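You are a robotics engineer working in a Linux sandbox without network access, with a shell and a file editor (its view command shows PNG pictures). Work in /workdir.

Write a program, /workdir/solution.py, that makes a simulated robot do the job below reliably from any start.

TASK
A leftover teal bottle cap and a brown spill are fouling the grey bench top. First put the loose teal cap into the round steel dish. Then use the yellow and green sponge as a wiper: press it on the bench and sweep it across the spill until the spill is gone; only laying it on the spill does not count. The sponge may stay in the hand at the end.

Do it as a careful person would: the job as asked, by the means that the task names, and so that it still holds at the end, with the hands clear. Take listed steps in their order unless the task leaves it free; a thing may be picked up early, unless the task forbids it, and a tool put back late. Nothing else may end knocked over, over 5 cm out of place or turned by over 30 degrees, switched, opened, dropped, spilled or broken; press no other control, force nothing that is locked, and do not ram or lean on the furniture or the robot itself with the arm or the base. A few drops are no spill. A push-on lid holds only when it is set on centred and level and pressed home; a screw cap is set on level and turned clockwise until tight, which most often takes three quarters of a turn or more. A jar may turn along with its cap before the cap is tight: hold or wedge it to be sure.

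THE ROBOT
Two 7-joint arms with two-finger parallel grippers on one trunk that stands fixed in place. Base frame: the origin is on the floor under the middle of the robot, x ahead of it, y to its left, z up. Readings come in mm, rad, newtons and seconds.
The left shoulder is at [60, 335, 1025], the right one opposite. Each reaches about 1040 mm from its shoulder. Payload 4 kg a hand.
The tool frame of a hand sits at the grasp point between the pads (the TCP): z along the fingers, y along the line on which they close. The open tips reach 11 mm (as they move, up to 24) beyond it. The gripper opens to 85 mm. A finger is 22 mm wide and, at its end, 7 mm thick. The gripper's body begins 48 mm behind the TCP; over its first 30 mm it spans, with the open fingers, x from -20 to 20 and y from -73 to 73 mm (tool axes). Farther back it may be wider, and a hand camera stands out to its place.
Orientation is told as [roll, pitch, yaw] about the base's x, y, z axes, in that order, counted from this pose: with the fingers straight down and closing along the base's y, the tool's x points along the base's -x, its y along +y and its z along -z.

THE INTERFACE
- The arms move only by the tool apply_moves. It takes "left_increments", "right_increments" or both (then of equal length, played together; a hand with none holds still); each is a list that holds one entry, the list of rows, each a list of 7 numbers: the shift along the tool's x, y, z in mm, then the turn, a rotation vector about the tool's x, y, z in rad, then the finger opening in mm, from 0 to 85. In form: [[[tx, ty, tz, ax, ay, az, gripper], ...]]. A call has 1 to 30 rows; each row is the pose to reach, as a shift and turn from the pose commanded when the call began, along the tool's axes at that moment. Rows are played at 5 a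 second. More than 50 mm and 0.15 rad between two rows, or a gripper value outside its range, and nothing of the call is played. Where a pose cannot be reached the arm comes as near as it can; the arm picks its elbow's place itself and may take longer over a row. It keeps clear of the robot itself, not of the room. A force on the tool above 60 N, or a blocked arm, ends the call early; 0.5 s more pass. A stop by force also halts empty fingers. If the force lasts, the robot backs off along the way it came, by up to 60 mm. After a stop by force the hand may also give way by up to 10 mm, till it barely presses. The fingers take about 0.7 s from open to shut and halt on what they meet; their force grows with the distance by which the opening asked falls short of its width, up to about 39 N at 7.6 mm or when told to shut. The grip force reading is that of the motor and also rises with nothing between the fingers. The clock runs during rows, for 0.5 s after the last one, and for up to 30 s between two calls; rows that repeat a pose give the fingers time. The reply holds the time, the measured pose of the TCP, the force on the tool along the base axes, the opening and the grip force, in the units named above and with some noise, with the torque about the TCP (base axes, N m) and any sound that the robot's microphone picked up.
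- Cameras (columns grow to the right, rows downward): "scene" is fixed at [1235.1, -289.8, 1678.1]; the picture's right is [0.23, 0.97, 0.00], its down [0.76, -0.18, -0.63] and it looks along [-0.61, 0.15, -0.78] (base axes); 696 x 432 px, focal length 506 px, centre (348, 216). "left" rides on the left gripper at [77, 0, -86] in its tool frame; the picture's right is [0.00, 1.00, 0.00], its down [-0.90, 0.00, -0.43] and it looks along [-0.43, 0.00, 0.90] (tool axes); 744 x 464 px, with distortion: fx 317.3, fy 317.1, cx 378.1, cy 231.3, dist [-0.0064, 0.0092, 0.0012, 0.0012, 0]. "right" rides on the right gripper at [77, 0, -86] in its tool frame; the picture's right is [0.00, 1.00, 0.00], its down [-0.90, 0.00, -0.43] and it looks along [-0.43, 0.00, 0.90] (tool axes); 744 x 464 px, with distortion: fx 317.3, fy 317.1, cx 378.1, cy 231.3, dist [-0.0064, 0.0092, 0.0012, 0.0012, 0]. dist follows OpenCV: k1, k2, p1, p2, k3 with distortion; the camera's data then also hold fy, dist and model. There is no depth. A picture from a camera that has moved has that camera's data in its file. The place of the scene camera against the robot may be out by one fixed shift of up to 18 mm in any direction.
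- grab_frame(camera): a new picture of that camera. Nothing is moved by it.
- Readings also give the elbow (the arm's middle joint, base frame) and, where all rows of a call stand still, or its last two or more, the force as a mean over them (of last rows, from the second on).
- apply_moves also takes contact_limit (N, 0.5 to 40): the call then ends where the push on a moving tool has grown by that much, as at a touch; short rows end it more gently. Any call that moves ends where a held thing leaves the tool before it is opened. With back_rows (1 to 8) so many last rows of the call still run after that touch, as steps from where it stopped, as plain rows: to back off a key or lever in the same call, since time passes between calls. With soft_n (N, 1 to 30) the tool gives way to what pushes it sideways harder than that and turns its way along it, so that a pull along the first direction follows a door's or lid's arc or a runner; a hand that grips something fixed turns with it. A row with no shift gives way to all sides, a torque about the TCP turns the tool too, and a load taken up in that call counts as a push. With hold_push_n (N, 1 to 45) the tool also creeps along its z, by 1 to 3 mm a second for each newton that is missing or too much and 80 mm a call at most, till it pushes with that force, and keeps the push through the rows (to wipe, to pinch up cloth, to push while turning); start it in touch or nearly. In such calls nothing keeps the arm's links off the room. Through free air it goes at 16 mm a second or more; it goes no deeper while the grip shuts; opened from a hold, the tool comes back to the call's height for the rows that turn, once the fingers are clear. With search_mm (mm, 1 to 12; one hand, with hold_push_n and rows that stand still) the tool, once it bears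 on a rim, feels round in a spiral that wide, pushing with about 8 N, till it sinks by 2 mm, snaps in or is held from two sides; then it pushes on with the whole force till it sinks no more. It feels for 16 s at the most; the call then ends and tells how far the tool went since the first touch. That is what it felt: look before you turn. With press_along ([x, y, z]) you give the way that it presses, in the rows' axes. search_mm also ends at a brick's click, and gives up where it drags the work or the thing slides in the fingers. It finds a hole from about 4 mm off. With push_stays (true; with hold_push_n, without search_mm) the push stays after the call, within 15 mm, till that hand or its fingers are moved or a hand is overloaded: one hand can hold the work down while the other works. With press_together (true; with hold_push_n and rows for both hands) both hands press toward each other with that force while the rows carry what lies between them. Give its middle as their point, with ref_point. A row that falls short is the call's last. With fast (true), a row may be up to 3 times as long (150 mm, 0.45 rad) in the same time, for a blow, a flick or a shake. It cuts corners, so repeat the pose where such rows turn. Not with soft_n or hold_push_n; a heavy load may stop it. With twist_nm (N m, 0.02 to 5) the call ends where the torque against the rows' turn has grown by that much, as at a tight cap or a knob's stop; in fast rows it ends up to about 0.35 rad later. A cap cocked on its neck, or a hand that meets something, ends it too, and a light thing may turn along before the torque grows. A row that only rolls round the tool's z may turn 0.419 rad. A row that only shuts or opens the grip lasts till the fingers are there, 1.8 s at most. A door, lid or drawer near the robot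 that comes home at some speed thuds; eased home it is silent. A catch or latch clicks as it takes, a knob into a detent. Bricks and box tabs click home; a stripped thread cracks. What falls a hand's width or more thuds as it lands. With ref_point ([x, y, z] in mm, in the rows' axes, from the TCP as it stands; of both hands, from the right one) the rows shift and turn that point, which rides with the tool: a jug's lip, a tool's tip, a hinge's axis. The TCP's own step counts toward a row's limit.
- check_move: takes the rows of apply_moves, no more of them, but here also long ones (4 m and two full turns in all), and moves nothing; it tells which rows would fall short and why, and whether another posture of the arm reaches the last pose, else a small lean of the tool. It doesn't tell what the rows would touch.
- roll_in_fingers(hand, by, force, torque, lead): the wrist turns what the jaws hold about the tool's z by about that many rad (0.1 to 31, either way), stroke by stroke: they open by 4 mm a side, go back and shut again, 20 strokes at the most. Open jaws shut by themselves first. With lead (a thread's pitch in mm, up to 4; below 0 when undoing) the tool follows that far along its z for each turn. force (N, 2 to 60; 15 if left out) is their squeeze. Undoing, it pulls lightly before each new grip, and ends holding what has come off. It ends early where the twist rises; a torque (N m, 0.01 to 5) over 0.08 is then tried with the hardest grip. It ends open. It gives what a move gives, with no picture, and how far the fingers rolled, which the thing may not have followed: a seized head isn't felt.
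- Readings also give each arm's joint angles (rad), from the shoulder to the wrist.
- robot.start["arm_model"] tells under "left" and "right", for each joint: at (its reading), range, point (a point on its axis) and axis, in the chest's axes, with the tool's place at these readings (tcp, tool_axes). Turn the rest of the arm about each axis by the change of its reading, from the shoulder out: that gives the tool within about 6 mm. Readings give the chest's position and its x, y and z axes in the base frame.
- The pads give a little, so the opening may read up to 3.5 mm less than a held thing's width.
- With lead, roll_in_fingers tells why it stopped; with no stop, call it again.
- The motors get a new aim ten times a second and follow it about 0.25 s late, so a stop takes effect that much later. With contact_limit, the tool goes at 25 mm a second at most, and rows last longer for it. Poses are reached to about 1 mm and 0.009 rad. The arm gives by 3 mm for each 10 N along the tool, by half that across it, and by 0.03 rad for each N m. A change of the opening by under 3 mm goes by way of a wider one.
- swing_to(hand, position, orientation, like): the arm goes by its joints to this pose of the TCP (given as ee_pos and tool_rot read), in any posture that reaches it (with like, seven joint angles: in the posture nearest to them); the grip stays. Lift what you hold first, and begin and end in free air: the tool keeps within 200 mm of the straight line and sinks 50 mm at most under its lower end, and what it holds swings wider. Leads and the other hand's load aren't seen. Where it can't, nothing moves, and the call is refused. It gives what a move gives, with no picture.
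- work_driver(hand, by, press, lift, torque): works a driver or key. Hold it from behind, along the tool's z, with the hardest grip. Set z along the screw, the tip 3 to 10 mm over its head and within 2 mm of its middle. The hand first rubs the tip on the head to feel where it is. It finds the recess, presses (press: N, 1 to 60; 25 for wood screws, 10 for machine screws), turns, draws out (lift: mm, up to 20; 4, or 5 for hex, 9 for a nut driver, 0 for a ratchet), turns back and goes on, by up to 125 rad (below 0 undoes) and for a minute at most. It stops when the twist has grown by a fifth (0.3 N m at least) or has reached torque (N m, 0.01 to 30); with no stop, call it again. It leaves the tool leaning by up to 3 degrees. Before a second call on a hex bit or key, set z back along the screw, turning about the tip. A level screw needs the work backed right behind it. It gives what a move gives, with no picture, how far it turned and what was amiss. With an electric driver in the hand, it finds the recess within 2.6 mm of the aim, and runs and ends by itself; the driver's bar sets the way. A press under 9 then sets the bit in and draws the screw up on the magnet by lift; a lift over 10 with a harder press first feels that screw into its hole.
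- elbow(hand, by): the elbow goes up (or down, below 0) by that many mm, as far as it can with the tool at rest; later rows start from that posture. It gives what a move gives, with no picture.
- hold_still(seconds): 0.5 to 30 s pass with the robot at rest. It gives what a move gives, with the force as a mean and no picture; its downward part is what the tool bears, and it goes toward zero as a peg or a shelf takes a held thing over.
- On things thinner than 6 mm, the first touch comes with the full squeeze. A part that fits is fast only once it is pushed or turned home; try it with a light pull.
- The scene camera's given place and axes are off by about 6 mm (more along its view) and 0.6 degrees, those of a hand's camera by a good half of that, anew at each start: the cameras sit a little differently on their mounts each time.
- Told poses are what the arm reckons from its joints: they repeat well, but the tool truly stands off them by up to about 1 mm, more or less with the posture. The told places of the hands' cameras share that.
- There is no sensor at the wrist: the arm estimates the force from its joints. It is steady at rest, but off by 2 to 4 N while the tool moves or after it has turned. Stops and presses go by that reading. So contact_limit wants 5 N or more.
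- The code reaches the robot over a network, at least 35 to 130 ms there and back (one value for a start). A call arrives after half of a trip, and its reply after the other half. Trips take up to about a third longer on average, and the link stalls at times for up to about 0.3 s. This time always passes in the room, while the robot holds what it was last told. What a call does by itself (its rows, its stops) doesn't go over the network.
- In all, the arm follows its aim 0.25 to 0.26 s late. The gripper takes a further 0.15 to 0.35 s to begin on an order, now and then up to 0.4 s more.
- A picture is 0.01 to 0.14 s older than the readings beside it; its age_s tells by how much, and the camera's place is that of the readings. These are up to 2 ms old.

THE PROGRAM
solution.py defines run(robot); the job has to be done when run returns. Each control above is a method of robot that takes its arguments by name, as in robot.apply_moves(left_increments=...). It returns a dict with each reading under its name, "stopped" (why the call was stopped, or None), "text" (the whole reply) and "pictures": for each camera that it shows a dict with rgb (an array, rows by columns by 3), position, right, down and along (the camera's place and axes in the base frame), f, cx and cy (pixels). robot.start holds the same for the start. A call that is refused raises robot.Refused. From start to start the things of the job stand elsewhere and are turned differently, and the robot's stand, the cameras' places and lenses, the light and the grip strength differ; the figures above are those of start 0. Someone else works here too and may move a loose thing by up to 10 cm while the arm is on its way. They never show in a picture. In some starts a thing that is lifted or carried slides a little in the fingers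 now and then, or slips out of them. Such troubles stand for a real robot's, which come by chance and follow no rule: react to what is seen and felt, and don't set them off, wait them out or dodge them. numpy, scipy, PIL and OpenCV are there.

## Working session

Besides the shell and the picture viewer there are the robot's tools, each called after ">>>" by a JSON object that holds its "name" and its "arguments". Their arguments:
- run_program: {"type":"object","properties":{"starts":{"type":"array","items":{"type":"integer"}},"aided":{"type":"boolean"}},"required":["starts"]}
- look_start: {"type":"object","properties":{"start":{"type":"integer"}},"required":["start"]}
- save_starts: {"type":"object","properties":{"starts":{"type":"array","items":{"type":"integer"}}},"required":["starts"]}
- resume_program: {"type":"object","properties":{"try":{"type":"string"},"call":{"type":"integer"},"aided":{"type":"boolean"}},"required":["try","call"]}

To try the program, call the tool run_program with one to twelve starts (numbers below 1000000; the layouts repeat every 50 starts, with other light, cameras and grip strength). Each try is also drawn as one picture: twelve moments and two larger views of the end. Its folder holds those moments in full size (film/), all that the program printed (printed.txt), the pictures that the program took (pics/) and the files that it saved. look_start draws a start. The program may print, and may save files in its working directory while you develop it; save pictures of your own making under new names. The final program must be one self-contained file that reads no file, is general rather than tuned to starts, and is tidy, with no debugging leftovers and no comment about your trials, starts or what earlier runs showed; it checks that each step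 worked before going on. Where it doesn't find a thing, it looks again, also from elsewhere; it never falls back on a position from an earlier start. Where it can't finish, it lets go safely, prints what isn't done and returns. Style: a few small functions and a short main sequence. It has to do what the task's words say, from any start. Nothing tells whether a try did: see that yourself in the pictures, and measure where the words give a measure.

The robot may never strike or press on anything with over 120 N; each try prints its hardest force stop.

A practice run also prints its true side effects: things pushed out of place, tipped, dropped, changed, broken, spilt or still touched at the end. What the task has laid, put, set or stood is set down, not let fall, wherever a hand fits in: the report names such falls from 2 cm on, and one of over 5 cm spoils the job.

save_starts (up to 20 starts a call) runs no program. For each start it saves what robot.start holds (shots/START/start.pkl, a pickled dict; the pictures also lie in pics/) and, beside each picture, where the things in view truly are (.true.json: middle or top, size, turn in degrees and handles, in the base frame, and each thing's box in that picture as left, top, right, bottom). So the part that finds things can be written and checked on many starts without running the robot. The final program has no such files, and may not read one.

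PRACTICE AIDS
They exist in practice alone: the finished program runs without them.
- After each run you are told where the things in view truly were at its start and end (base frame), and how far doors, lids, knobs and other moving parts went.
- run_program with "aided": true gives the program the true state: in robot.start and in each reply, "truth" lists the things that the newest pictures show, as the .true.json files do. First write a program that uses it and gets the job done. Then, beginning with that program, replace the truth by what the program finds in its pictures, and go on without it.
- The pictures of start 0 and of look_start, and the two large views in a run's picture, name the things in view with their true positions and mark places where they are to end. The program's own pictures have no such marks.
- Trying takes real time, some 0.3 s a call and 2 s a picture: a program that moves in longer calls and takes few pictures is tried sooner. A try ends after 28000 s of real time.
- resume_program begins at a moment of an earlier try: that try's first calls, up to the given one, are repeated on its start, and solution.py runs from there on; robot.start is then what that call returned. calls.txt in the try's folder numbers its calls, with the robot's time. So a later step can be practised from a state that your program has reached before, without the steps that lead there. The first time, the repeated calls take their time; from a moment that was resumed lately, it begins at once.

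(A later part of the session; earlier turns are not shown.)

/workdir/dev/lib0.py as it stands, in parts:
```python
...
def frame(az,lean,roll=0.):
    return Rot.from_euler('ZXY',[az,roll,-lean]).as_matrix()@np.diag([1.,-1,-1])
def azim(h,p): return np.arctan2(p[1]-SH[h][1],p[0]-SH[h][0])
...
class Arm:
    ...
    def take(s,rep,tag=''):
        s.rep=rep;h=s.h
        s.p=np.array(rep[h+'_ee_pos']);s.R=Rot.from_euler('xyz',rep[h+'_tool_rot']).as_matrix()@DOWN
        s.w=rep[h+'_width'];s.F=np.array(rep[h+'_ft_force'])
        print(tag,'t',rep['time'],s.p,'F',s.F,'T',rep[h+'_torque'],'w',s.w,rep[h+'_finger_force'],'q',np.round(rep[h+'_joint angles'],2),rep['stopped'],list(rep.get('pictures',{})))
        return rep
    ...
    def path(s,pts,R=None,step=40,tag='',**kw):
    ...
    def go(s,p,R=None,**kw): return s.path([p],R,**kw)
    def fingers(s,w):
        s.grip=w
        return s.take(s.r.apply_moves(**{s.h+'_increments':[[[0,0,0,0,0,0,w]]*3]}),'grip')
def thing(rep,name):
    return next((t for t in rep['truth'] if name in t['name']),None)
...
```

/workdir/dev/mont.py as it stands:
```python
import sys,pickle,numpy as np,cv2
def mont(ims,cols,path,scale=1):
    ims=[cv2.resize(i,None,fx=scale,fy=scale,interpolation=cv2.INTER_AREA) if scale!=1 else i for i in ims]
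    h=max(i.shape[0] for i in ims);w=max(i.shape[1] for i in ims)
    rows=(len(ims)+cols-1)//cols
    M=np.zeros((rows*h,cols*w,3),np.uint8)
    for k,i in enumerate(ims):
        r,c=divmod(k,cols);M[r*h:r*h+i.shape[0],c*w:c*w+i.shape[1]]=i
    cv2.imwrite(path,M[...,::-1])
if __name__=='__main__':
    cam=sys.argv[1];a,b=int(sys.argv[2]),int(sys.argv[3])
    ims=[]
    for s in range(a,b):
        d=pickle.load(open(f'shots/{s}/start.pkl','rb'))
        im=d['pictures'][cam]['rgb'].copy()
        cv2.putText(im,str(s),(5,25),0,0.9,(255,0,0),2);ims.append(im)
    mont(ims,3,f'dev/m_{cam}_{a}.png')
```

View /workdir/runs/003_start0/film.png

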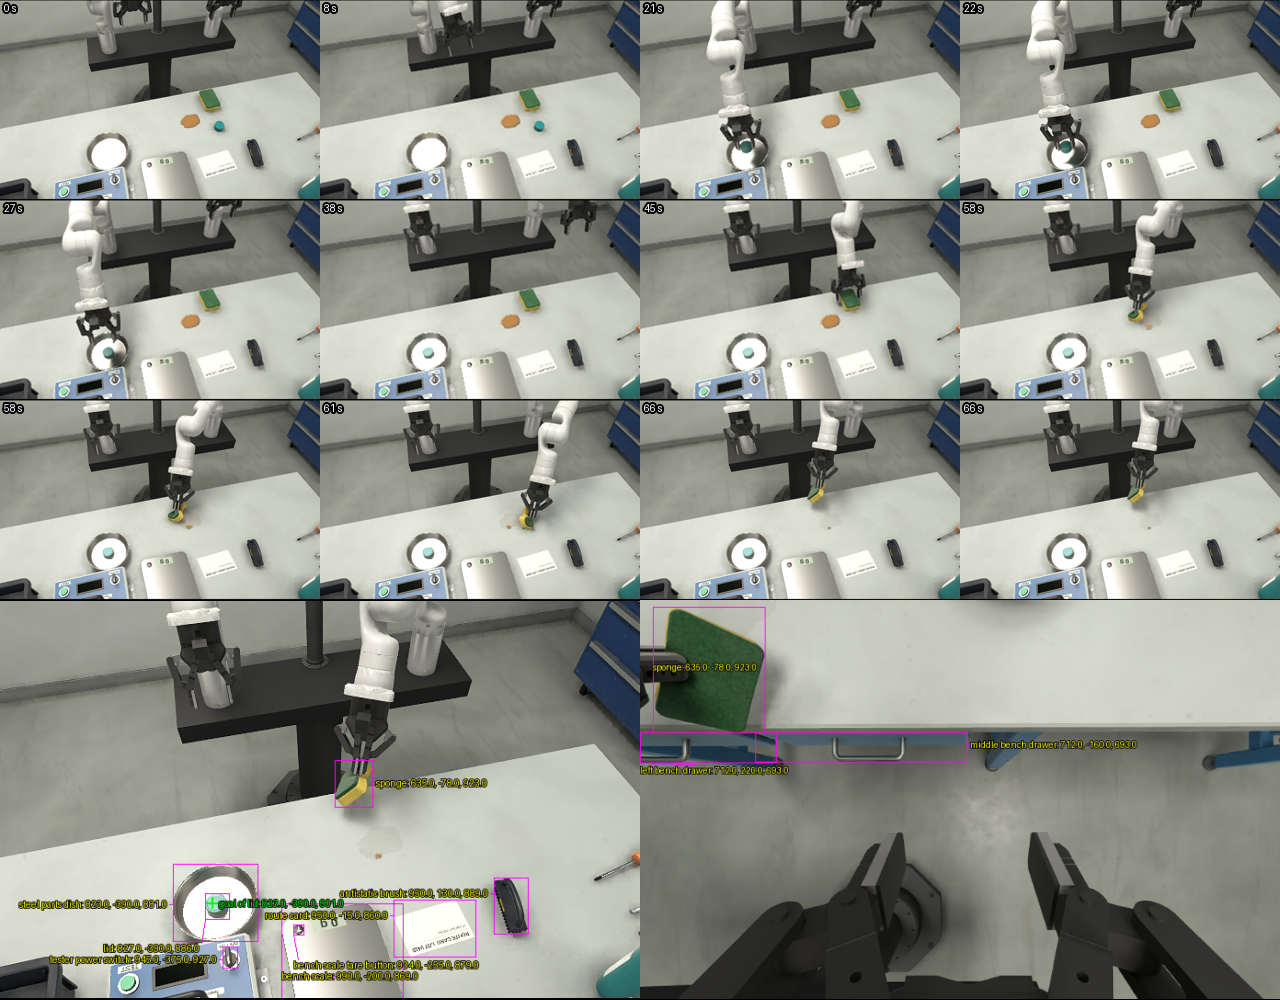

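```bash
cd /workdir; cat > dev/pics.py <<'E'
import sys,glob,cv2
sys.path.insert(0,'dev')
from mont import mont
run=sys.argv[1];pat=sys.argv[2] if len(sys.argv)>2 else '*'
a=int(sys.argv[3]) if len(sys.argv)>3 else 1;b=int(sys.argv[4]) if len(sys.argv)>4 else 9999
sc=float(sys.argv[5]) if len(sys.argv)>5 else .7
ims=[]
for f in sorted(glob.glob(f'runs/{run}*/pics/*_{pat}.png')):
    n=f.split('/')[-1]
    if not a<=int(n.split('_')[0])<=b: continue
    im=cv2.imread(f)[...,::-1].copy();cv2.putText(im,n[:-4],(5,25),0,0.9,(255,0,0),2);ims.append(im)
mont(ims,3 if sc>.55 else 4,'dev/t.png',sc)
E
python3 dev/pics.py 003 '[lr]*'
```

```text
(no output)
```

View /workdir/dev/t.png

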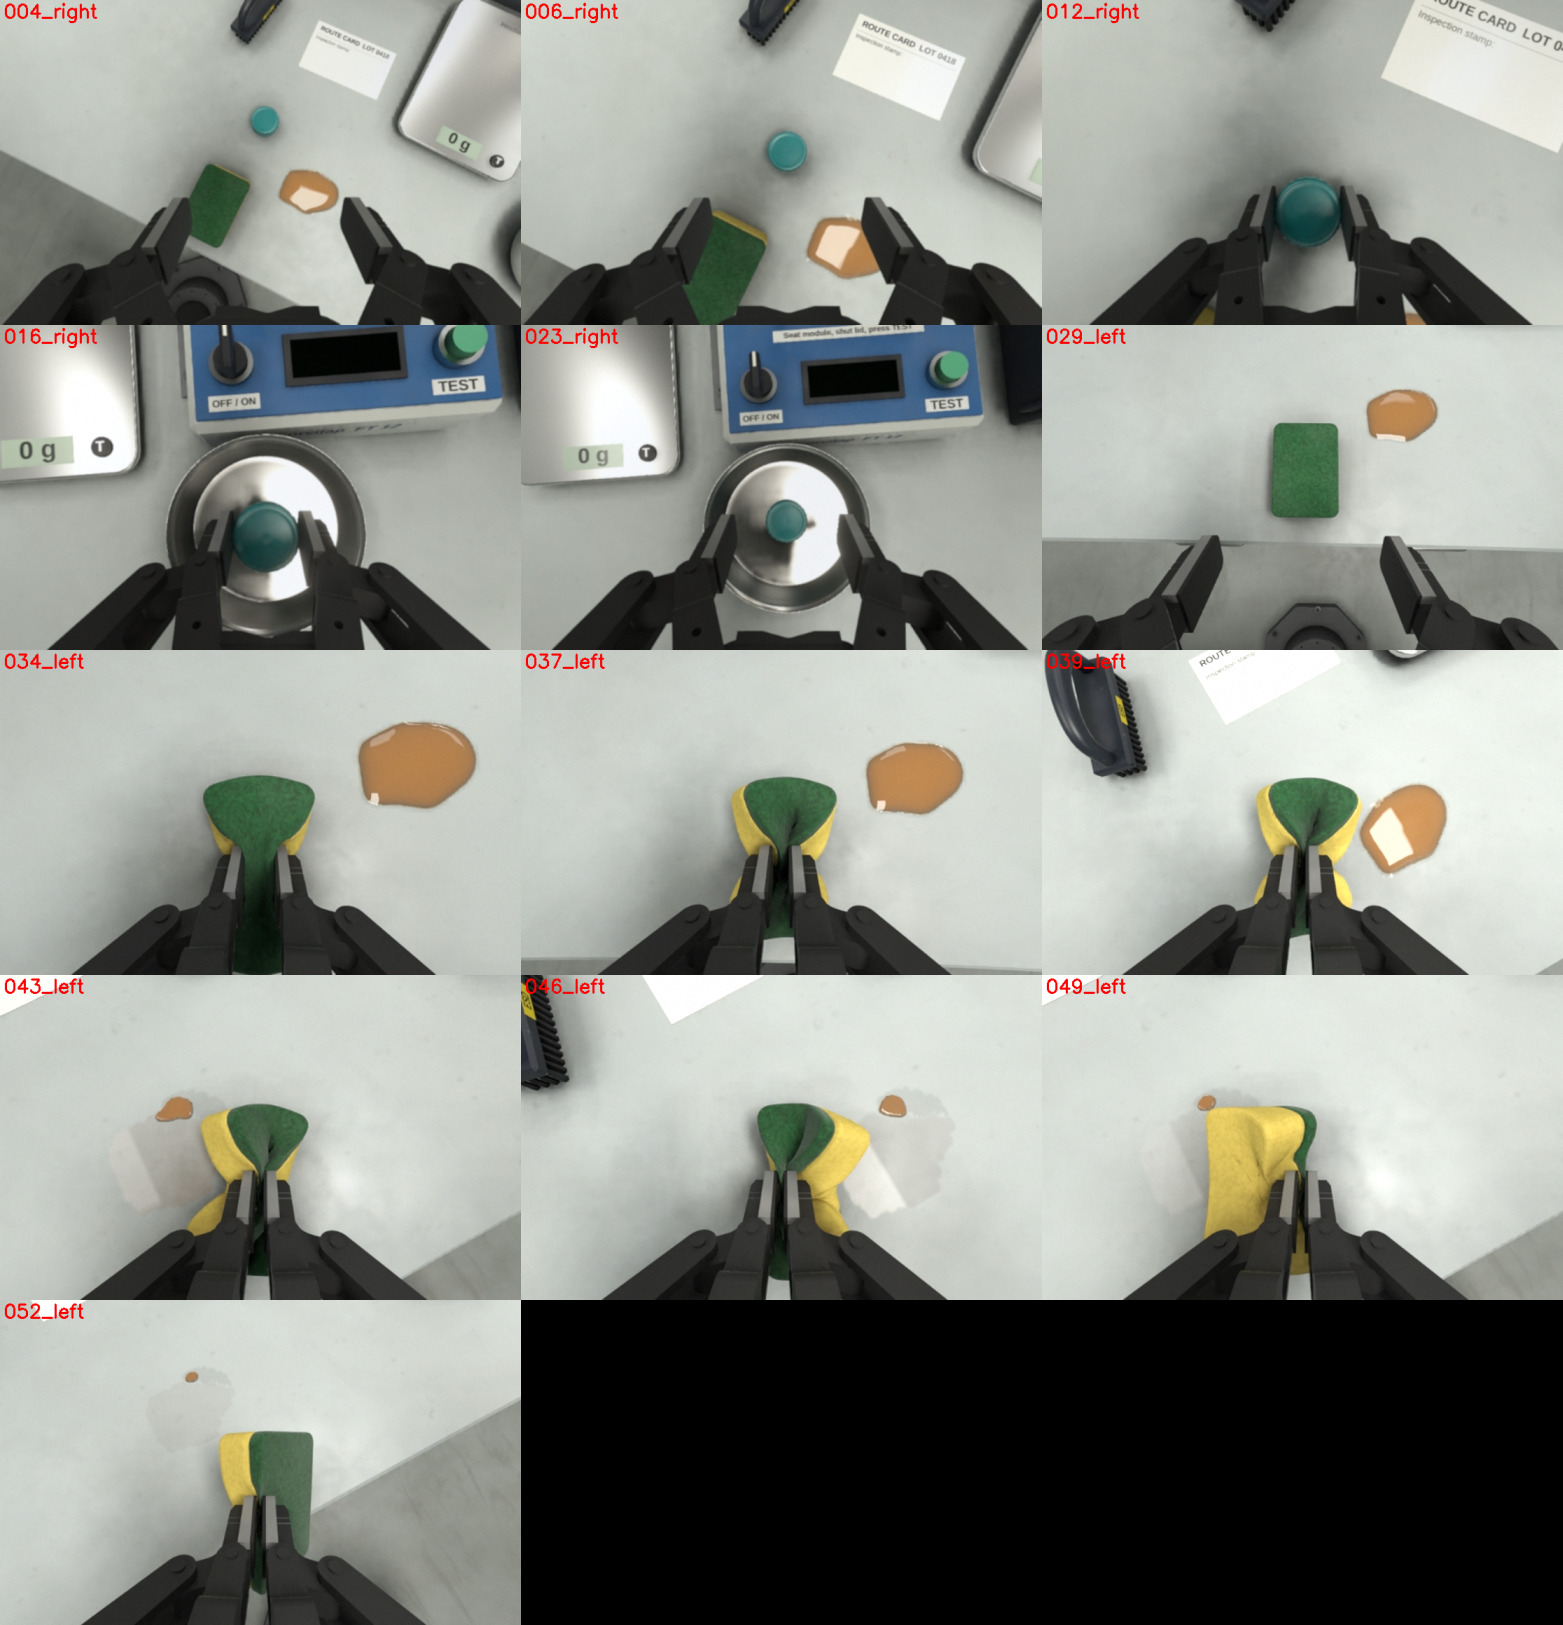

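```bash
cd /workdir; cut -c1-110 runs/003_start0/calls.txt | sed -n 18,32p; cat dev/lib0.py > solution.py; cat >> solution.py <<'E'
def run(robot):
    np.set_printoptions(precision=1,suppress=True)
    B=Arm(robot,'left');R=B.R;g=B.p.copy();g[2]=887;S=np.array([752,-50,860.])
    B.go(g,R,tag='down')
    for w in (60,54,48,42):
        B.fingers(w)
    robot.grab_frame(camera='left')
    B.go(g+UP*50,R,tag='lift');r=robot.grab_frame(camera='left');print(thing(r,'sponge'))
    az=azim('left',S);R=frame(az,np.radians(33));u=np.array([np.cos(az),np.sin(az),0]);v=np.array([-u[1],u[0],0])
    a=S+v*80-u*5+UP*27
    B.go(a+UP*50,R,tag='over')
    for dz in (8,2,0,-2,-4):
        B.go(a+UP*dz,R,tag=f'dz{dz}');B.take(robot.hold_still(seconds=.6),'still')
    for k in range(2):
        B.go(B.p+v*(160 if k%2 else -160),R,step=12,hold_push_n=6,press_along=list(B.R.T@-UP),tag='wipe')
        r=robot.grab_frame(camera='left');print(thing(r,'sponge'))
    B.go(B.p+UP*70-u*70-v*80,R,tag='lift');robot.grab_frame(camera='left');robot.grab_frame(camera='scene')
    B.take(robot.hold_still(seconds=20));robot.grab_frame(camera='left')
E
```

```text
18 26.7 s apply_moves
19 26.7 s grab_frame
20 29.4 s apply_moves
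21 29.5 s grab_frame
22 38.3 s swing_to
23 41.0 s apply_moves
24 41.0 s grab_frame
25 43.0 s apply_moves
26 44.9 s apply_moves
27 49.0 s apply_moves
28 49.0 s grab_frame
29 50.0 s apply_moves
30 50.0 s grab_frame
31 51.4 s apply_moves
32 51.4 s grab_frame
```

>>> {"name": "resume_program", "arguments": {"try": "003_start0", "call": 26, "aided": true}}

```text
start 0: the program ran to its end; ended at 94 s after 28 calls; force stops 0; side effects: none; picture: runs/004_start0/film.png
truly, at the start (base frame, mm): lid middle [810.0, 50.0, 872.0], turned -90.0 degrees; steel parts dish middle [823.0, -390.0, 881.0], turned -99.0 degrees; sponge middle [678.0, 58.0, 876.0]
truly, at the end (base frame, mm): lid middle [827.0, -390.0, 886.0], turned -121.0 degrees; steel parts dish middle [823.0, -390.0, 881.0], turned -99.0 degrees; sponge middle [695.0, -19.0, 935.0]; route card middle [950.0, -15.0, 860.0], turned -87.0 degrees; middle bench drawer middle [712.0, -160.0, 693.0], slid to 0.0 (shut 0.0, open 220.0); antistatic brush middle [950.0, 130.0, 889.0], turned -10.0 degrees; bench scale tare button middle [904.0, -255.0, 879.0], slid to -0.0 (shut 0.0, open 2.0); left bench drawer middle [712.0, 220.0, 693.0], slid to 0.0 (shut 0.0, open 220.0); bench scale middle [990.0, -200.0, 869.0], turned -90.0 degrees; tester power switch middle [945.0, -375.0, 927.0], turned to 0.0 degrees (shut 0.0, open 90.0)
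truly, parts that move: middle bench drawer slides from 0 (shut) to 220 (open) mm: 0 at the start, 0 to 0 on the way, 0 at the end; bench scale tare button slides from 0 (shut) to 2 (open) mm: -0 at the start, -0 to -0 on the way, -0 at the end; left bench drawer slides from 0 (shut) to 220 (open) mm: 0 at the start, 0 to 0 on the way, 0 at the end; tester power switch turns from 0 (shut) to 90 (open) degrees: 0 at the start, 0 to 0 on the way, 0 at the end; green test button slides from 0 (shut) to 4 (open) mm: -0 at the start, -0 to -0 on the way, -0 at the end; tester lid turns from 0 (shut) to 100 (open) degrees: 0 at the start, 0 to 0 on the way, 0 at the end
 1.5  0.8  0.7 -1.1] None []
{'name': 'sponge', 'centre': [680.0, 58.0, 918.0], 'corners': [[724.0, 27.0, 906.0], [723.0, 90.0, 905.0], [637.0, 89.0, 905.0], [637.0, 26.0, 906.0]], 'top_z': 935.0}
over t 55.0 [787.3  21.6 937.2] F [ 0.2 -0.5  0.7] T [0.15, 0.17, 0.03] w 43.6 6.3 q [ 0.   1.  -0.9  1.   0.9  0.8 -0.3] None []
dz8 t 56.0 [786.8  22.1 895. ] F [ 1.2 -0.1  1.2] T [0.04, 0.29, -0.02] w 43.6 6.5 q [ 0.   1.1 -0.8  1.1  1.   0.8 -0.4] None []
still t 57.1 [786.8  22.2 895.1] F [0.8 1.1 0.9] T [-0.13, 0.21, -0.08] w 43.6 5.9 q [ 0.   1.1 -0.8  1.1  1.   0.8 -0.4] None []
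dz2 t 57.9 [786.7  22.5 891.6] F [-0.5  1.6  3.3] T [-0.28, 0.05, -0.08] w 43.6 7.0 q [ 0.   1.1 -0.8  1.1  0.9  0.8 -0.4] None []
still t 59.0 [786.4  22.4 890.8] F [-0.4  1.1  2.3] T [-0.25, -0.1, -0.03] w 43.6 7.2 q [ 0.   1.1 -0.8  1.1  0.9  0.8 -0.4] None []
dz0 t 59.8 [786.4  22.2 889.1] F [0.7 1.4 5.5] T [-0.3, 0.04, -0.06] w 43.9 8.0 q [ 0.   1.1 -0.8  1.1  1.   0.7 -0.4] None []
still t 60.9 [786.3  22.3 889. ] F [2.  0.5 5.6] T [-0.21, 0.2, -0.07] w 43.9 7.6 q [ 0.   1.1 -0.8  1.1  1.   0.7 -0.4] None []
dz-2 t 61.6 [787.  22. 888.] F [-1.6  2.2  8.8] T [-0.28, 0.02, -0.12] w 43.9 8.3 q [ 0.1  1.1 -0.8  1.1  1.   0.7 -0.4] None []
still t 62.8 [787.   22.1 887.9] F [-2.   1.7  8.4] T [-0.27, -0.02, -0.11] w 43.9 8.6 q [ 0.1  1.1 -0.8  1.1  1.   0.7 -0.4] None []
dz-4 t 63.5 [787.2  22.1 886.6] F [ 1.2  0.6 12.7] T [-0.1, 0.44, -0.13] w 44.5 9.8 q [ 0.   1.1 -0.8  1.1  1.   0.7 -0.4] None []
still t 64.7 [787.2  22.1 886.5] F [ 1.   1.  12.5] T [-0.16, 0.36, -0.13] w 44.5 9.1 q [ 0.   1.1 -0.8  1.1  1.   0.7 -0.4] None []
wipe t 68.0 [ 710.8 -113.6  887.4] F [2.7 2.6 6.3] T [0.07, 0.18, -0.19] w 43.9 7.3 q [ 0.3  1.  -0.7  1.1  1.   0.8 -0.7] None []
{'name': 'sponge', 'centre': [718.0, -117.0, 876.0], 'corners': [[772.0, -111.0, 864.0], [696.0, -68.0, 864.0], [666.0, -122.0, 888.0], [741.0, -165.0, 888.0]], 'top_z': 893.0}
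wipe t 71.5 [785.5  19.3 887.2] F [-0.3 -1.4  4.9] T [-0.32, -0.04, -0.19] w 43.9 7.9 q [ 0.1  1.1 -0.8  1.1  0.9  0.7 -0.3] None []
{'name': 'sponge', 'centre': [792.0, 13.0, 876.0], 'corners': [[845.0, 19.0, 888.0], [770.0, 61.0, 888.0], [739.0, 8.0, 864.0], [815.0, -35.0, 864.0]], 'top_z': 893.0}
lift t 73.0 [687.3 -14.2 952.8] F [0.7 1.8 1.2] T [-0.09, 0.12, -0.22] w 43.6 6.4 q [ 0.1  0.8 -0.8  1.3  0.9  0.7 -0.6] None []
 t 93.7 [687.6 -14.2 952.7] F [ 1.8  2.2 -0.4] T [-0.23, 0.14, -0.23] w 43.6 6.3 q [ 0.1  0.8 -0.8  1.3  0.9  0.7 -0.6] None []
```

```bash
cd /workdir; head -9 runs/004_start0/printed.txt | cut -c1-200; python3 dev/pics.py 004 '*' 1 999 .8
```

```text
 t 44.9 [672.2  57.6 889.8] F [-0.5  0.   1. ] T [-0.04, -0.1, 0.06] w 85.2 0.1 q [ 0.4  0.7 -0.2  1.5  0.9  0.6 -1.2] None []
down t 45.6 [672.2  57.5 887.5] F [0.3 0.2 1.2] T [-0.08, 0.01, 0.01] w 85.2 0.0 q [ 0.4  0.7 -0.2  1.5  0.9  0.6 -1.2] None []
grip t 47.4 [672.1  57.5 887.8] F [-0.2  0.  -0.6] T [-0.03, -0.22, 0.03] w 60.8 2.0 q [ 0.4  0.7 -0.2  1.5  0.9  0.6 -1.2] None []
grip t 48.9 [671.9  57.3 888.4] F [-0.6  0.4  2.7] T [-0.07, -0.04, -0.07] w 53.2 5.3 q [ 0.4  0.7 -0.2  1.5  0.9  0.6 -1.2] None []
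grip t 50.3 [671.6  56.9 888.9] F [-1.3  0.5  4. ] T [-0.09, -0.01, -0.06] w 48.8 6.4 q [ 0.4  0.7 -0.2  1.5  0.9  0.6 -1.2] None []
grip t 52.3 [671.9  57.  889.3] F [1.6 0.6 4. ] T [-0.12, 0.32, -0.1] w 43.6 7.0 q [ 0.4  0.7 -0.2  1.5  0.9  0.6 -1.2] None []
lift t 53.4 [671.8  58.6 934.6] F [0.  1.9 1.1] T [-0.17, 0.02, -0.27] w 43.6 6.5 q [ 0.4  0.7 -0.3  1.5  0.8  0.7 -1.1] None []
{'name': 'sponge', 'centre': [680.0, 58.0, 918.0], 'corners': [[724.0, 27.0, 906.0], [723.0, 90.0, 905.0], [637.0, 89.0, 905.0], [637.0, 26.0, 906.0]], 'top_z': 935.0}
over t 55.0 [787.3  21.6 937.2] F [ 0.2 -0.5  0.7] T [0.15, 0.17, 0.03] w 43.6 6.3 q [ 0.   1.  -0.9  1.   0.9  0.8 -0.3] None []
```

View /workdir/dev/t.png

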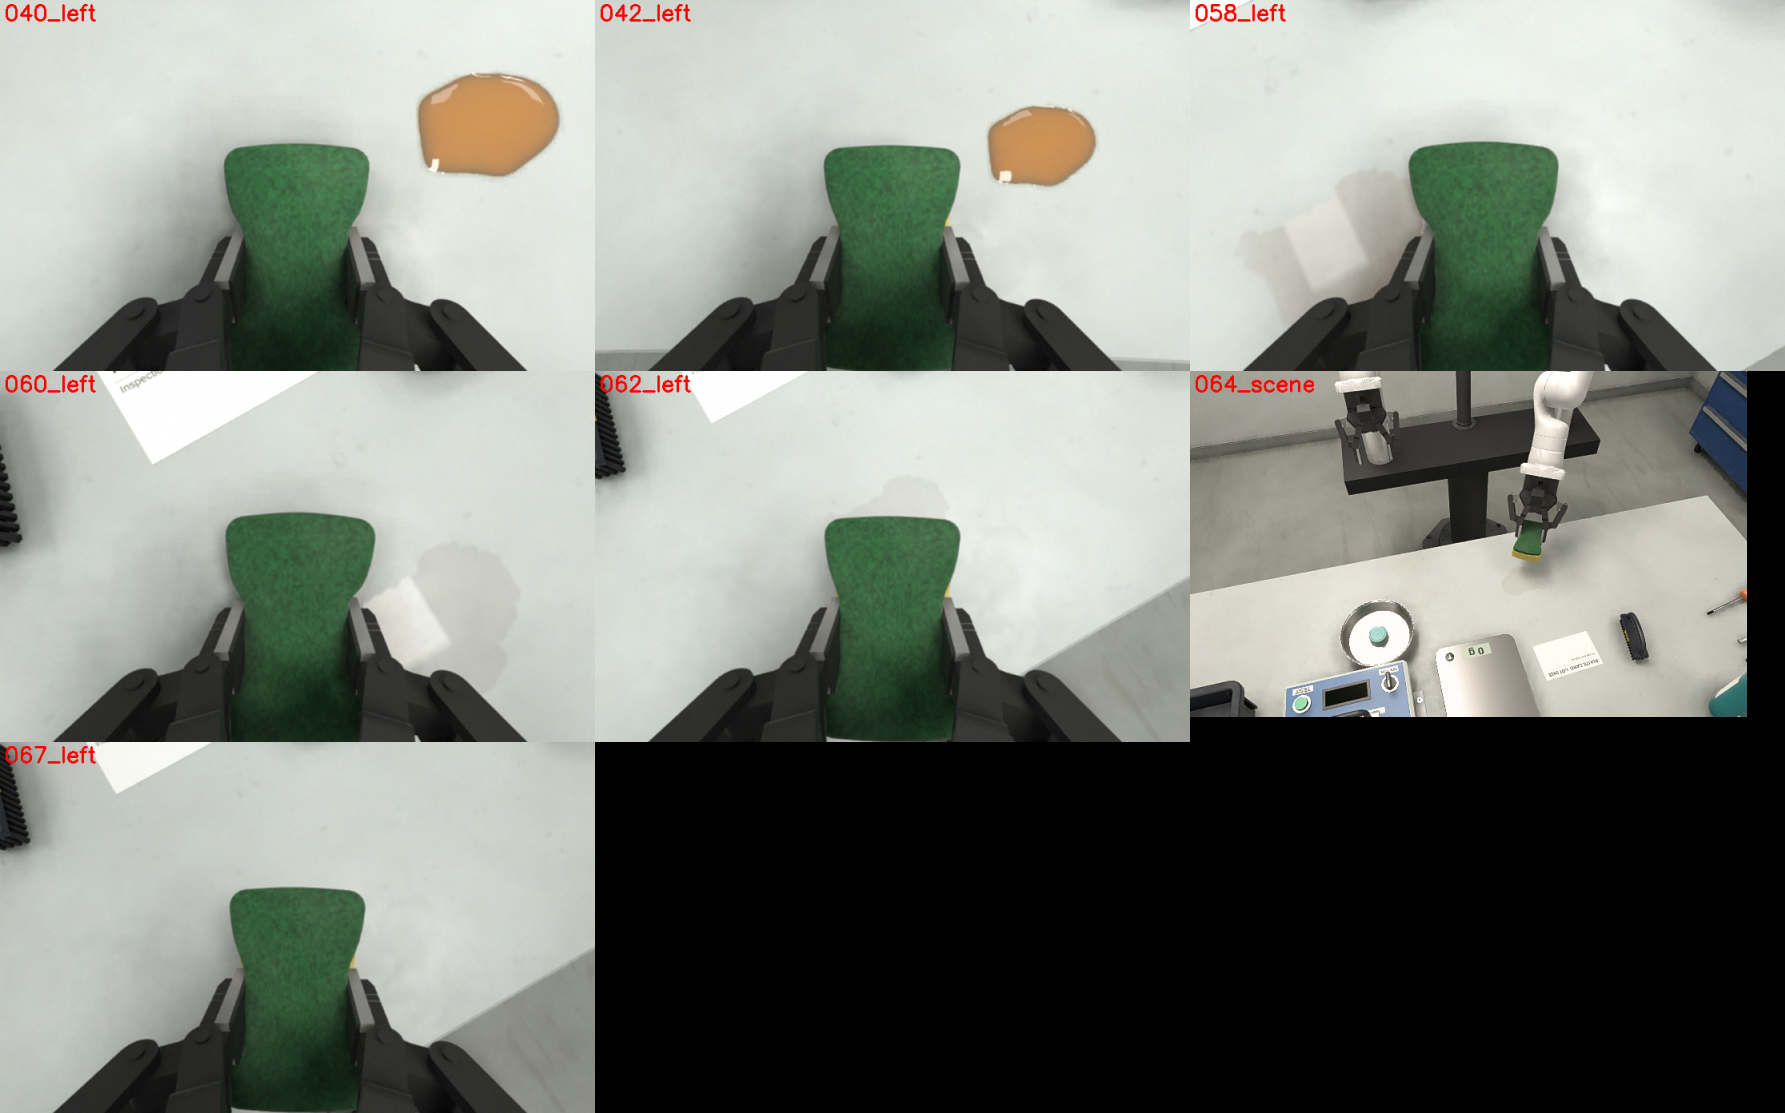

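```bash
cd /workdir; cat > dev/vision.py <<'E'
import itertools
from collections import namedtuple

import cv2
import numpy as np
from scipy.spatial.transform import Rotation

BENCH = 860.0
CAP_HEIGHT, SPONGE_HEIGHT, DISH_HEIGHT, DISH_RADIUS = 24.0, 32.0, 42.0, 74.0
SHOULDER = {"left": np.array([60.0, 335.0, 1025.0]), "right": np.array([60.0, -335.0, 1025.0])}
CELL = 1.5
GRID = np.stack(np.meshgrid(np.arange(400, 1300, CELL), np.arange(-850, 850, CELL), indexing="ij"), -1)
Thing = namedtuple("Thing", "xy heading width")


def within_reach(xy):
    return np.min([np.linalg.norm(xy - s[:2], axis=-1) for s in SHOULDER.values()], axis=0) < 960


def top_view(picture, height):
    """The white-balanced picture as a map of the plane at this height over the bench, and where it is valid."""
    rgb = picture["rgb"].astype(np.float32)
    grey = rgb.mean(2)
    low, high = np.percentile(grey, [60, 90])
    rgb /= np.median(rgb[(grey >= low) & (grey <= high)], axis=0)
    ray = np.dstack([GRID, np.full(GRID.shape[:2], BENCH + height)]) - picture["position"]
    depth = np.maximum(ray @ picture["along"], 1.0)
    x, y = (np.clip(ray @ picture[axis] / depth, -2, 2) for axis in ("right", "down"))
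    k1, k2, p1, p2, k3 = picture.get("dist", np.zeros(5))
    r2 = x * x + y * y
    gain = 1 + r2 * (k1 + r2 * (k2 + r2 * k3))
    u = picture["cx"] + picture["f"] * (x * gain + 2 * p1 * x * y + p2 * (r2 + 2 * x * x))
    v = picture["cy"] + picture.get("fy", picture["f"]) * (y * gain + 2 * p2 * x * y + p1 * (r2 + 2 * y * y))
    valid = (u > 1) & (v > 1) & (u < grey.shape[1] - 2) & (v < grey.shape[0] - 2)
    view = cv2.remap(cv2.GaussianBlur(rgb, (0, 0), 0.7), u.astype(np.float32), v.astype(np.float32), cv2.INTER_LINEAR)
    return view * valid[..., None], valid


def coloured(view, hues, saturation, value=0.1):
    h, s, v = cv2.split(cv2.cvtColor(view, cv2.COLOR_RGB2HSV))
    return ((h > hues[0]) & (h < hues[1]) & (s > saturation) & (v > value)).astype(np.uint8)


def disk(radius):
    return cv2.getStructuringElement(cv2.MORPH_ELLIPSE, (2 * round(radius / CELL) + 1,) * 2)


def blobs(mask):
    """(thing, length, area, share of its hull that is filled) for each patch of the mask within reach."""
    mask = cv2.morphologyEx(cv2.morphologyEx(mask, cv2.MORPH_OPEN, disk(1.5)), cv2.MORPH_CLOSE, disk(5))
    for contour in cv2.findContours(mask, cv2.RETR_EXTERNAL, cv2.CHAIN_APPROX_NONE)[0]:
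        hull = GRID[contour[:, 0, 1], contour[:, 0, 0]].astype(np.float32)
        hull = cv2.convexHull(hull)
        m = cv2.moments(hull)
        if m["m00"] < 100:
            continue
        _, (a, b), angle = cv2.minAreaRect(hull)
        thing = Thing(np.array([m["m10"], m["m01"]]) / m["m00"], np.radians(angle + 90 * (b > a)), min(a, b))
        if within_reach(thing.xy):
            yield thing, max(a, b), m["m00"], cv2.contourArea(contour) * CELL ** 2 / m["m00"]
E
cat > dev/ev1.py <<'E'
import sys,pickle,json,glob;sys.path.insert(0,'dev')
from vision import *
def truth(s):
    T={}
    for c in ['scene','left','right']:
        for t in json.load(open(f'shots/{s}/pics/000_{c}.true.json'))['things']: T.setdefault(t['name'].split()[-1],t)
    return T
if __name__=='__main__':
  for s in range(40):
    p=pickle.load(open(f'shots/{s}/start.pkl','rb'))['pictures']['scene'];T=truth(s);o=f'{s:2d}'
    for name,h,hues,sat in [('lid',12,(162,200),.22),('sponge',16,(40,158),.25),('spill',0,(15,40),.3)]:
        v,_=top_view(p,h);hsv=cv2.cvtColor(v,cv2.COLOR_RGB2HSV);m=coloured(v,hues,sat)
        o+=f' | {name}'
        for t,l,a,f in blobs(m):
            near=np.linalg.norm(GRID-t.xy,axis=-1)<l/2;q=hsv[near&(m>0)]
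            e=t.xy-T[name]['centre'][:2] if name in T else t.xy
            if a>250:o+=f' [{e[0]:.0f},{e[1]:.0f} {l:.0f}x{t.width:.0f} a{a:.0f} f{f:.2f} h{np.median(q[:,0]):.0f} s{np.median(q[:,1]):.2f}]'
    print(o)
E
time python3 dev/ev1.py
```

```text
 0 | lid [-18,13 53x38 a1665 f0.99 h182 s0.52] | sponge [237,-605 20x18 a303 f0.98 h147 s0.30] [-21,12 116x76 a8312 f0.99 h126 s0.36] | spill [892,458 33x13 a298 f0.88 h20 s0.54] [733,-39 80x60 a3816 f0.98 h29 s0.56]
 1 | lid [149,-653 39x28 a883 f0.97 h181 s0.42] [5,-7 42x34 a1184 f0.97 h185 s0.29] | sponge [5,-7 100x62 a5987 f0.97 h130 s0.40] | spill [757,-61 71x58 a3308 f0.93 h28 s0.53]
 2 | lid [-16,11 57x39 a1846 f0.97 h182 s0.55] | sponge [-20,12 126x71 a8456 f0.97 h127 s0.32] | spill [733,9 80x60 a3868 f0.98 h28 s0.56]
 3 | lid [3,-7 65x37 a2056 f0.98 h183 s0.52] | sponge [261,-76 36x17 a493 f0.95 h48 s0.43] [217,-702 24x23 a443 f0.96 h151 s0.41] [15,-17 96x92 a7620 f0.76 h51 s0.47] | spill [863,546 65x29 a1493 f0.94 h20 s0.51] [838,642 52x28 a1077 f0.90 h19 s0.44] [706,41 74x57 a3378 f0.98 h28 s0.53]
 4 | lid [-4,0 40x38 a1225 f0.98 h183 s0.31] | sponge [-7,4 108x72 a7442 f0.97 h129 s0.40] | spill [796,-52 78x57 a3644 f0.39 h28 s0.44]
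 5 | lid [7,-9 56x38 a1776 f0.98 h183 s0.53] | sponge [1,-2 113x67 a7391 f0.97 h131 s0.40] | spill [806,-15 78x58 a3747 f0.97 h27 s0.55]
 6 | lid [-0,1 52x39 a1617 f0.98 h182 s0.54] | sponge [-0,2 119x68 a7553 f0.97 h130 s0.36] | spill [963,508 50x27 a1177 f0.97 h20 s0.51] [946,600 28x21 a516 f0.88 h20 s0.43] [802,-2 76x57 a3567 f0.98 h28 s0.55]
 7 | lid [-31,10 59x39 a1890 f0.98 h182 s0.55] | sponge [56,-747 21x16 a274 f0.90 h151 s0.37] [-29,14 120x79 a8792 f0.98 h128 s0.34] | spill [880,565 47x33 a1226 f0.95 h20 s0.55] [861,653 43x18 a622 f0.80 h19 s0.51] [719,57 78x58 a3704 f0.98 h28 s0.54]
 8 | lid [-13,-15 52x37 a1565 f0.98 h183 s0.40] | sponge [-18,-11 109x69 a7184 f0.98 h131 s0.40] | spill [788,-71 70x58 a3393 f0.98 h28 s0.53]
 9 | lid [-13,23 65x39 a2102 f0.98 h182 s0.55] | sponge [191,-132 31x18 a462 f0.92 h49 s0.44] [-16,27 113x99 a10036 f0.92 h98 s0.34] | spill [901,549 68x29 a1699 f0.95 h20 s0.53] [883,651 32x32 a852 f0.83 h20 s0.41] [738,17 80x60 a3895 f0.98 h27 s0.56]
10 | lid [-16,5 53x38 a1609 f0.98 h183 s0.51] | sponge [-13,3 101x86 a8114 f0.97 h128 s0.36] | spill [850,561 53x26 a1238 f0.96 h20 s0.50] [835,658 35x32 a901 f0.94 h19 s0.45] [685,52 78x56 a3553 f0.98 h28 s0.55]
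11 | lid [-7,-14 50x37 a1547 f0.98 h182 s0.55] | sponge [-7,-18 118x66 a7298 f0.96 h127 s0.34] | spill [902,483 47x27 a1106 f0.94 h20 s0.56] [885,571 30x21 a518 f0.82 h21 s0.50] [745,-14 76x57 a3592 f0.98 h28 s0.56]
12 | lid [-4,4 44x39 a1390 f0.98 h183 s0.52] | sponge [273,-653 24x24 a470 f0.98 h151 s0.46] [-6,4 105x77 a7715 f0.98 h130 s0.39] | spill [747,-47 78x58 a3629 f0.96 h27 s0.54]
13 | lid [-4,12 52x39 a1630 f0.97 h183 s0.54] | sponge [-6,15 100x88 a8372 f0.98 h131 s0.36] | spill [914,573 52x27 a1217 f0.97 h20 s0.53] [899,667 30x24 a597 f0.85 h20 s0.46] [747,59 76x58 a3634 f0.98 h28 s0.55]
14 | lid [2,5 54x39 a1737 f0.97 h182 s0.56] | sponge [3,6 99x90 a8499 f0.97 h127 s0.35] | spill [753,3 78x58 a3718 f0.98 h27 s0.57]
15 | lid [6,-17 44x38 a1340 f0.98 h182 s0.47] | sponge [6,-12 108x75 a7736 f0.98 h128 s0.39] | spill [903,615 23x16 a298 f0.94 h21 s0.55] [756,33 76x58 a3571 f0.93 h29 s0.54]
16 | lid [-15,8 64x39 a2138 f0.97 h182 s0.56] | sponge [-18,5 132x68 a8175 f0.95 h128 s0.29] | spill [734,-46 80x60 a3920 f0.98 h28 s0.55]
17 | lid [-19,5 53x39 a1701 f0.98 h181 s0.57] | sponge [-16,7 116x77 a8327 f0.98 h128 s0.38] | spill [899,509 51x27 a1198 f0.95 h20 s0.55] [883,600 32x21 a575 f0.82 h21 s0.47] [730,3 78x60 a3762 f0.98 h28 s0.57]
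18 | lid [-15,3 50x37 a1443 f0.97 h183 s0.31] | sponge [-22,5 116x82 a8530 f0.97 h130 s0.38] | spill [731,-50 81x51 a3314 f0.91 h28 s0.52]
19 | lid [-7,-0 48x37 a1472 f0.97 h183 s0.31] | sponge [-9,6 114x67 a7322 f0.97 h130 s0.39] | spill [740,-55 82x53 a3380 f0.97 h28 s0.53]
20 | lid [-16,17 50x39 a1598 f0.99 h182 s0.56] | sponge [-19,24 106x89 a8823 f0.98 h129 s0.37] | spill [849,576 49x28 a1196 f0.95 h20 s0.55] [833,670 30x22 a565 f0.82 h20 s0.49] [685,64 78x60 a3777 f0.97 h28 s0.56]
21 | lid [-7,24 57x38 a1768 f0.98 h183 s0.55] | sponge [231,-33 29x12 a297 f0.93 h48 s0.45] [-9,26 100x93 a8792 f0.97 h128 s0.33] | spill [907,546 57x28 a1382 f0.95 h19 s0.54] [889,644 30x22 a604 f0.87 h19 s0.45] [745,19 78x58 a3733 f0.98 h27 s0.56]
22 | lid [-16,20 51x36 a1506 f0.98 h183 s0.44] | sponge [164,-829 19x18 a277 f0.97 h150 s0.35] [-20,24 97x88 a8000 f0.98 h127 s0.35] | spill [899,487 53x27 a1233 f0.97 h21 s0.47] [885,578 28x23 a487 f0.91 h20 s0.39] [735,-35 78x54 a3442 f0.96 h29 s0.53]
23 | lid [114,-684 46x28 a1073 f0.97 h182 s0.41] [-13,-10 45x38 a1359 f0.97 h186 s0.28] | sponge [112,-802 24x18 a343 f0.96 h154 s0.45] [-12,-9 102x74 a7237 f0.97 h131 s0.40] | spill [685,32 69x58 a3228 f0.97 h28 s0.52]
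24 | lid [118,-673 27x13 a260 f0.45 h181 s0.44] [-10,-6 40x40 a1317 f0.98 h184 s0.27] | sponge [203,-757 24x23 a471 f0.97 h151 s0.47] [-11,-2 97x76 a7188 f0.97 h130 s0.40] | spill [689,40 80x58 a3827 f0.35 h27 s0.43]
25 | lid [9,-3 44x38 a1312 f0.97 h183 s0.37] | sponge [282,-709 26x24 a500 f0.98 h151 s0.47] [5,-2 109x74 a7646 f0.97 h130 s0.40] | spill [808,44 78x58 a3669 f0.68 h27 s0.50]
26 | lid [-18,4 53x38 a1654 f0.98 h182 s0.54] | sponge [159,-97 29x11 a279 f0.90 h49 s0.41] [-17,4 116x74 a8081 f0.98 h127 s0.35] | spill [848,557 51x27 a1227 f0.94 h20 s0.53] [832,648 28x21 a529 f0.85 h20 s0.45] [683,52 76x58 a3687 f0.98 h28 s0.56]
27 | lid [-1,-3 45x36 a1325 f0.98 h182 s0.40] | sponge [-0,-0 108x74 a7638 f0.97 h129 s0.40] | spill [749,-4 76x57 a3580 f0.79 h28 s0.53]
28 | lid [110,-713 60x30 a1495 f0.37 h181 s0.39] [-7,-5 60x39 a1981 f0.97 h183 s0.53] | sponge [161,-978 41x18 a639 f0.94 h153 s0.44] [-8,0 96x88 a8225 f0.98 h130 s0.38] | spill [743,-59 76x59 a3572 f0.98 h29 s0.53]
29 | lid [-7,9 50x39 a1587 f0.98 h182 s0.55] | sponge [-7,10 112x73 a7798 f0.98 h129 s0.38] | spill [906,461 47x27 a1095 f0.95 h20 s0.55] [890,550 30x21 a515 f0.80 h21 s0.50] [744,-42 76x58 a3621 f0.98 h28 s0.55]
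30 | lid [8,-7 50x36 a1495 f0.98 h182 s0.50] | sponge [279,-920 23x22 a425 f0.98 h151 s0.44] [7,-10 104x86 a8372 f0.98 h128 s0.35] | spill [811,-57 76x56 a3423 f0.97 h27 s0.53]
31 | lid [13,10 63x37 a1963 f0.97 h180 s0.50] | sponge [14,11 101x99 a9260 f0.97 h117 s0.29] | spill [990,527 67x31 a1680 f0.97 h21 s0.51] [812,8 75x57 a3517 f0.98 h29 s0.52]
32 | lid [-8,-11 57x39 a1876 f0.97 h183 s0.48] | sponge [-19,-7 106x95 a9305 f0.96 h130 s0.38] | spill [791,-17 80x60 a3794 f0.97 h28 s0.55]
33 | lid [-19,16 49x38 a1487 f0.98 h182 s0.53] | sponge [-21,21 109x82 a8388 f0.97 h128 s0.37] | spill [896,569 42x28 a1038 f0.95 h21 s0.54] [732,66 76x58 a3622 f0.97 h29 s0.55]
34 | lid [138,-716 51x30 a1179 f0.97 h183 s0.41] [-14,-31 46x38 a1423 f0.98 h184 s0.39] | sponge [158,-936 22x16 a303 f0.97 h153 s0.44] [-14,-24 95x73 a6749 f0.97 h130 s0.41] | spill [736,-38 75x58 a3539 f0.97 h28 s0.54]
35 | lid [130,-643 44x28 a951 f0.97 h182 s0.42] [-13,2 45x36 a1333 f0.99 h184 s0.39] | sponge [-10,2 102x64 a6362 f0.98 h132 s0.41] | spill [738,50 74x56 a3290 f0.95 h28 s0.53]
36 | lid [-15,-3 52x38 a1630 f0.98 h181 s0.56] | sponge [-16,-1 108x88 a8785 f0.98 h128 s0.36] | spill [898,498 47x28 a1115 f0.95 h20 s0.55] [881,588 30x20 a510 f0.86 h21 s0.49] [736,-5 76x60 a3706 f0.98 h28 s0.57]
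37 | lid [1,24 57x38 a1794 f0.98 h183 s0.47] | sponge [133,-37 28x16 a387 f0.94 h50 s0.44] [2,27 101x94 a8920 f0.97 h128 s0.33] | spill [923,595 59x30 a1510 f0.97 h20 s0.53] [911,692 38x25 a693 f0.85 h20 s0.42] [751,70 78x58 a3696 f0.94 h28 s0.52]
38 | lid [168,-666 46x29 a1004 f0.96 h182 s0.38] [1,-3 49x39 a1516 f0.98 h183 s0.50] | sponge [182,-766 19x18 a284 f0.97 h154 s0.43] [2,-0 97x76 a7146 f0.98 h132 s0.41] | spill [752,-6 78x58 a3660 f0.97 h28 s0.54]
39 | lid [-5,24 58x38 a1927 f0.99 h183 s0.58] | sponge [231,-102 30x11 a277 f0.91 h50 s0.46] [-4,32 120x84 a9256 f0.99 h129 s0.32] | spill [916,587 54x28 a1277 f0.96 h19 s0.54] [899,683 35x21 a574 f0.82 h19 s0.47] [744,71 78x60 a3833 f0.98 h27 s0.56]
real	0m26.190s
user	0m24.861s
sys	0m2.861s
```

```bash
cd /workdir; python3 - <<'E'
import sys,pickle;sys.path.insert(0,'dev')
from vision import *
from mont import mont
ims=[]
for s,c in [(1,(959,-603)),(23,(874,-534)),(34,(948,-616)),(38,(978,-566)),(3,(653,268)),(10,(884,290))]:
    p=pickle.load(open(f'shots/{s}/start.pkl','rb'))['pictures']['scene']
    v,_=top_view(p,12);i,j=int((c[0]-400)/CELL),int((c[1]+850)/CELL)
    a=np.clip(v[i-60:i+60,j-60:j+60]*220,0,255).astype('u1');m=coloured(v,*(((162,200),.22) if s not in(3,10) else((40,158),.25)))[i-60:i+60,j-60:j+60]
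    b=a.copy();b[m>0]=(255,0,0)
    ims.append(cv2.resize(np.hstack([a,b]),None,fx=2.5,fy=2.5))
mont(ims,2,'dev/t.png')
E
```

```text
(no output)
```

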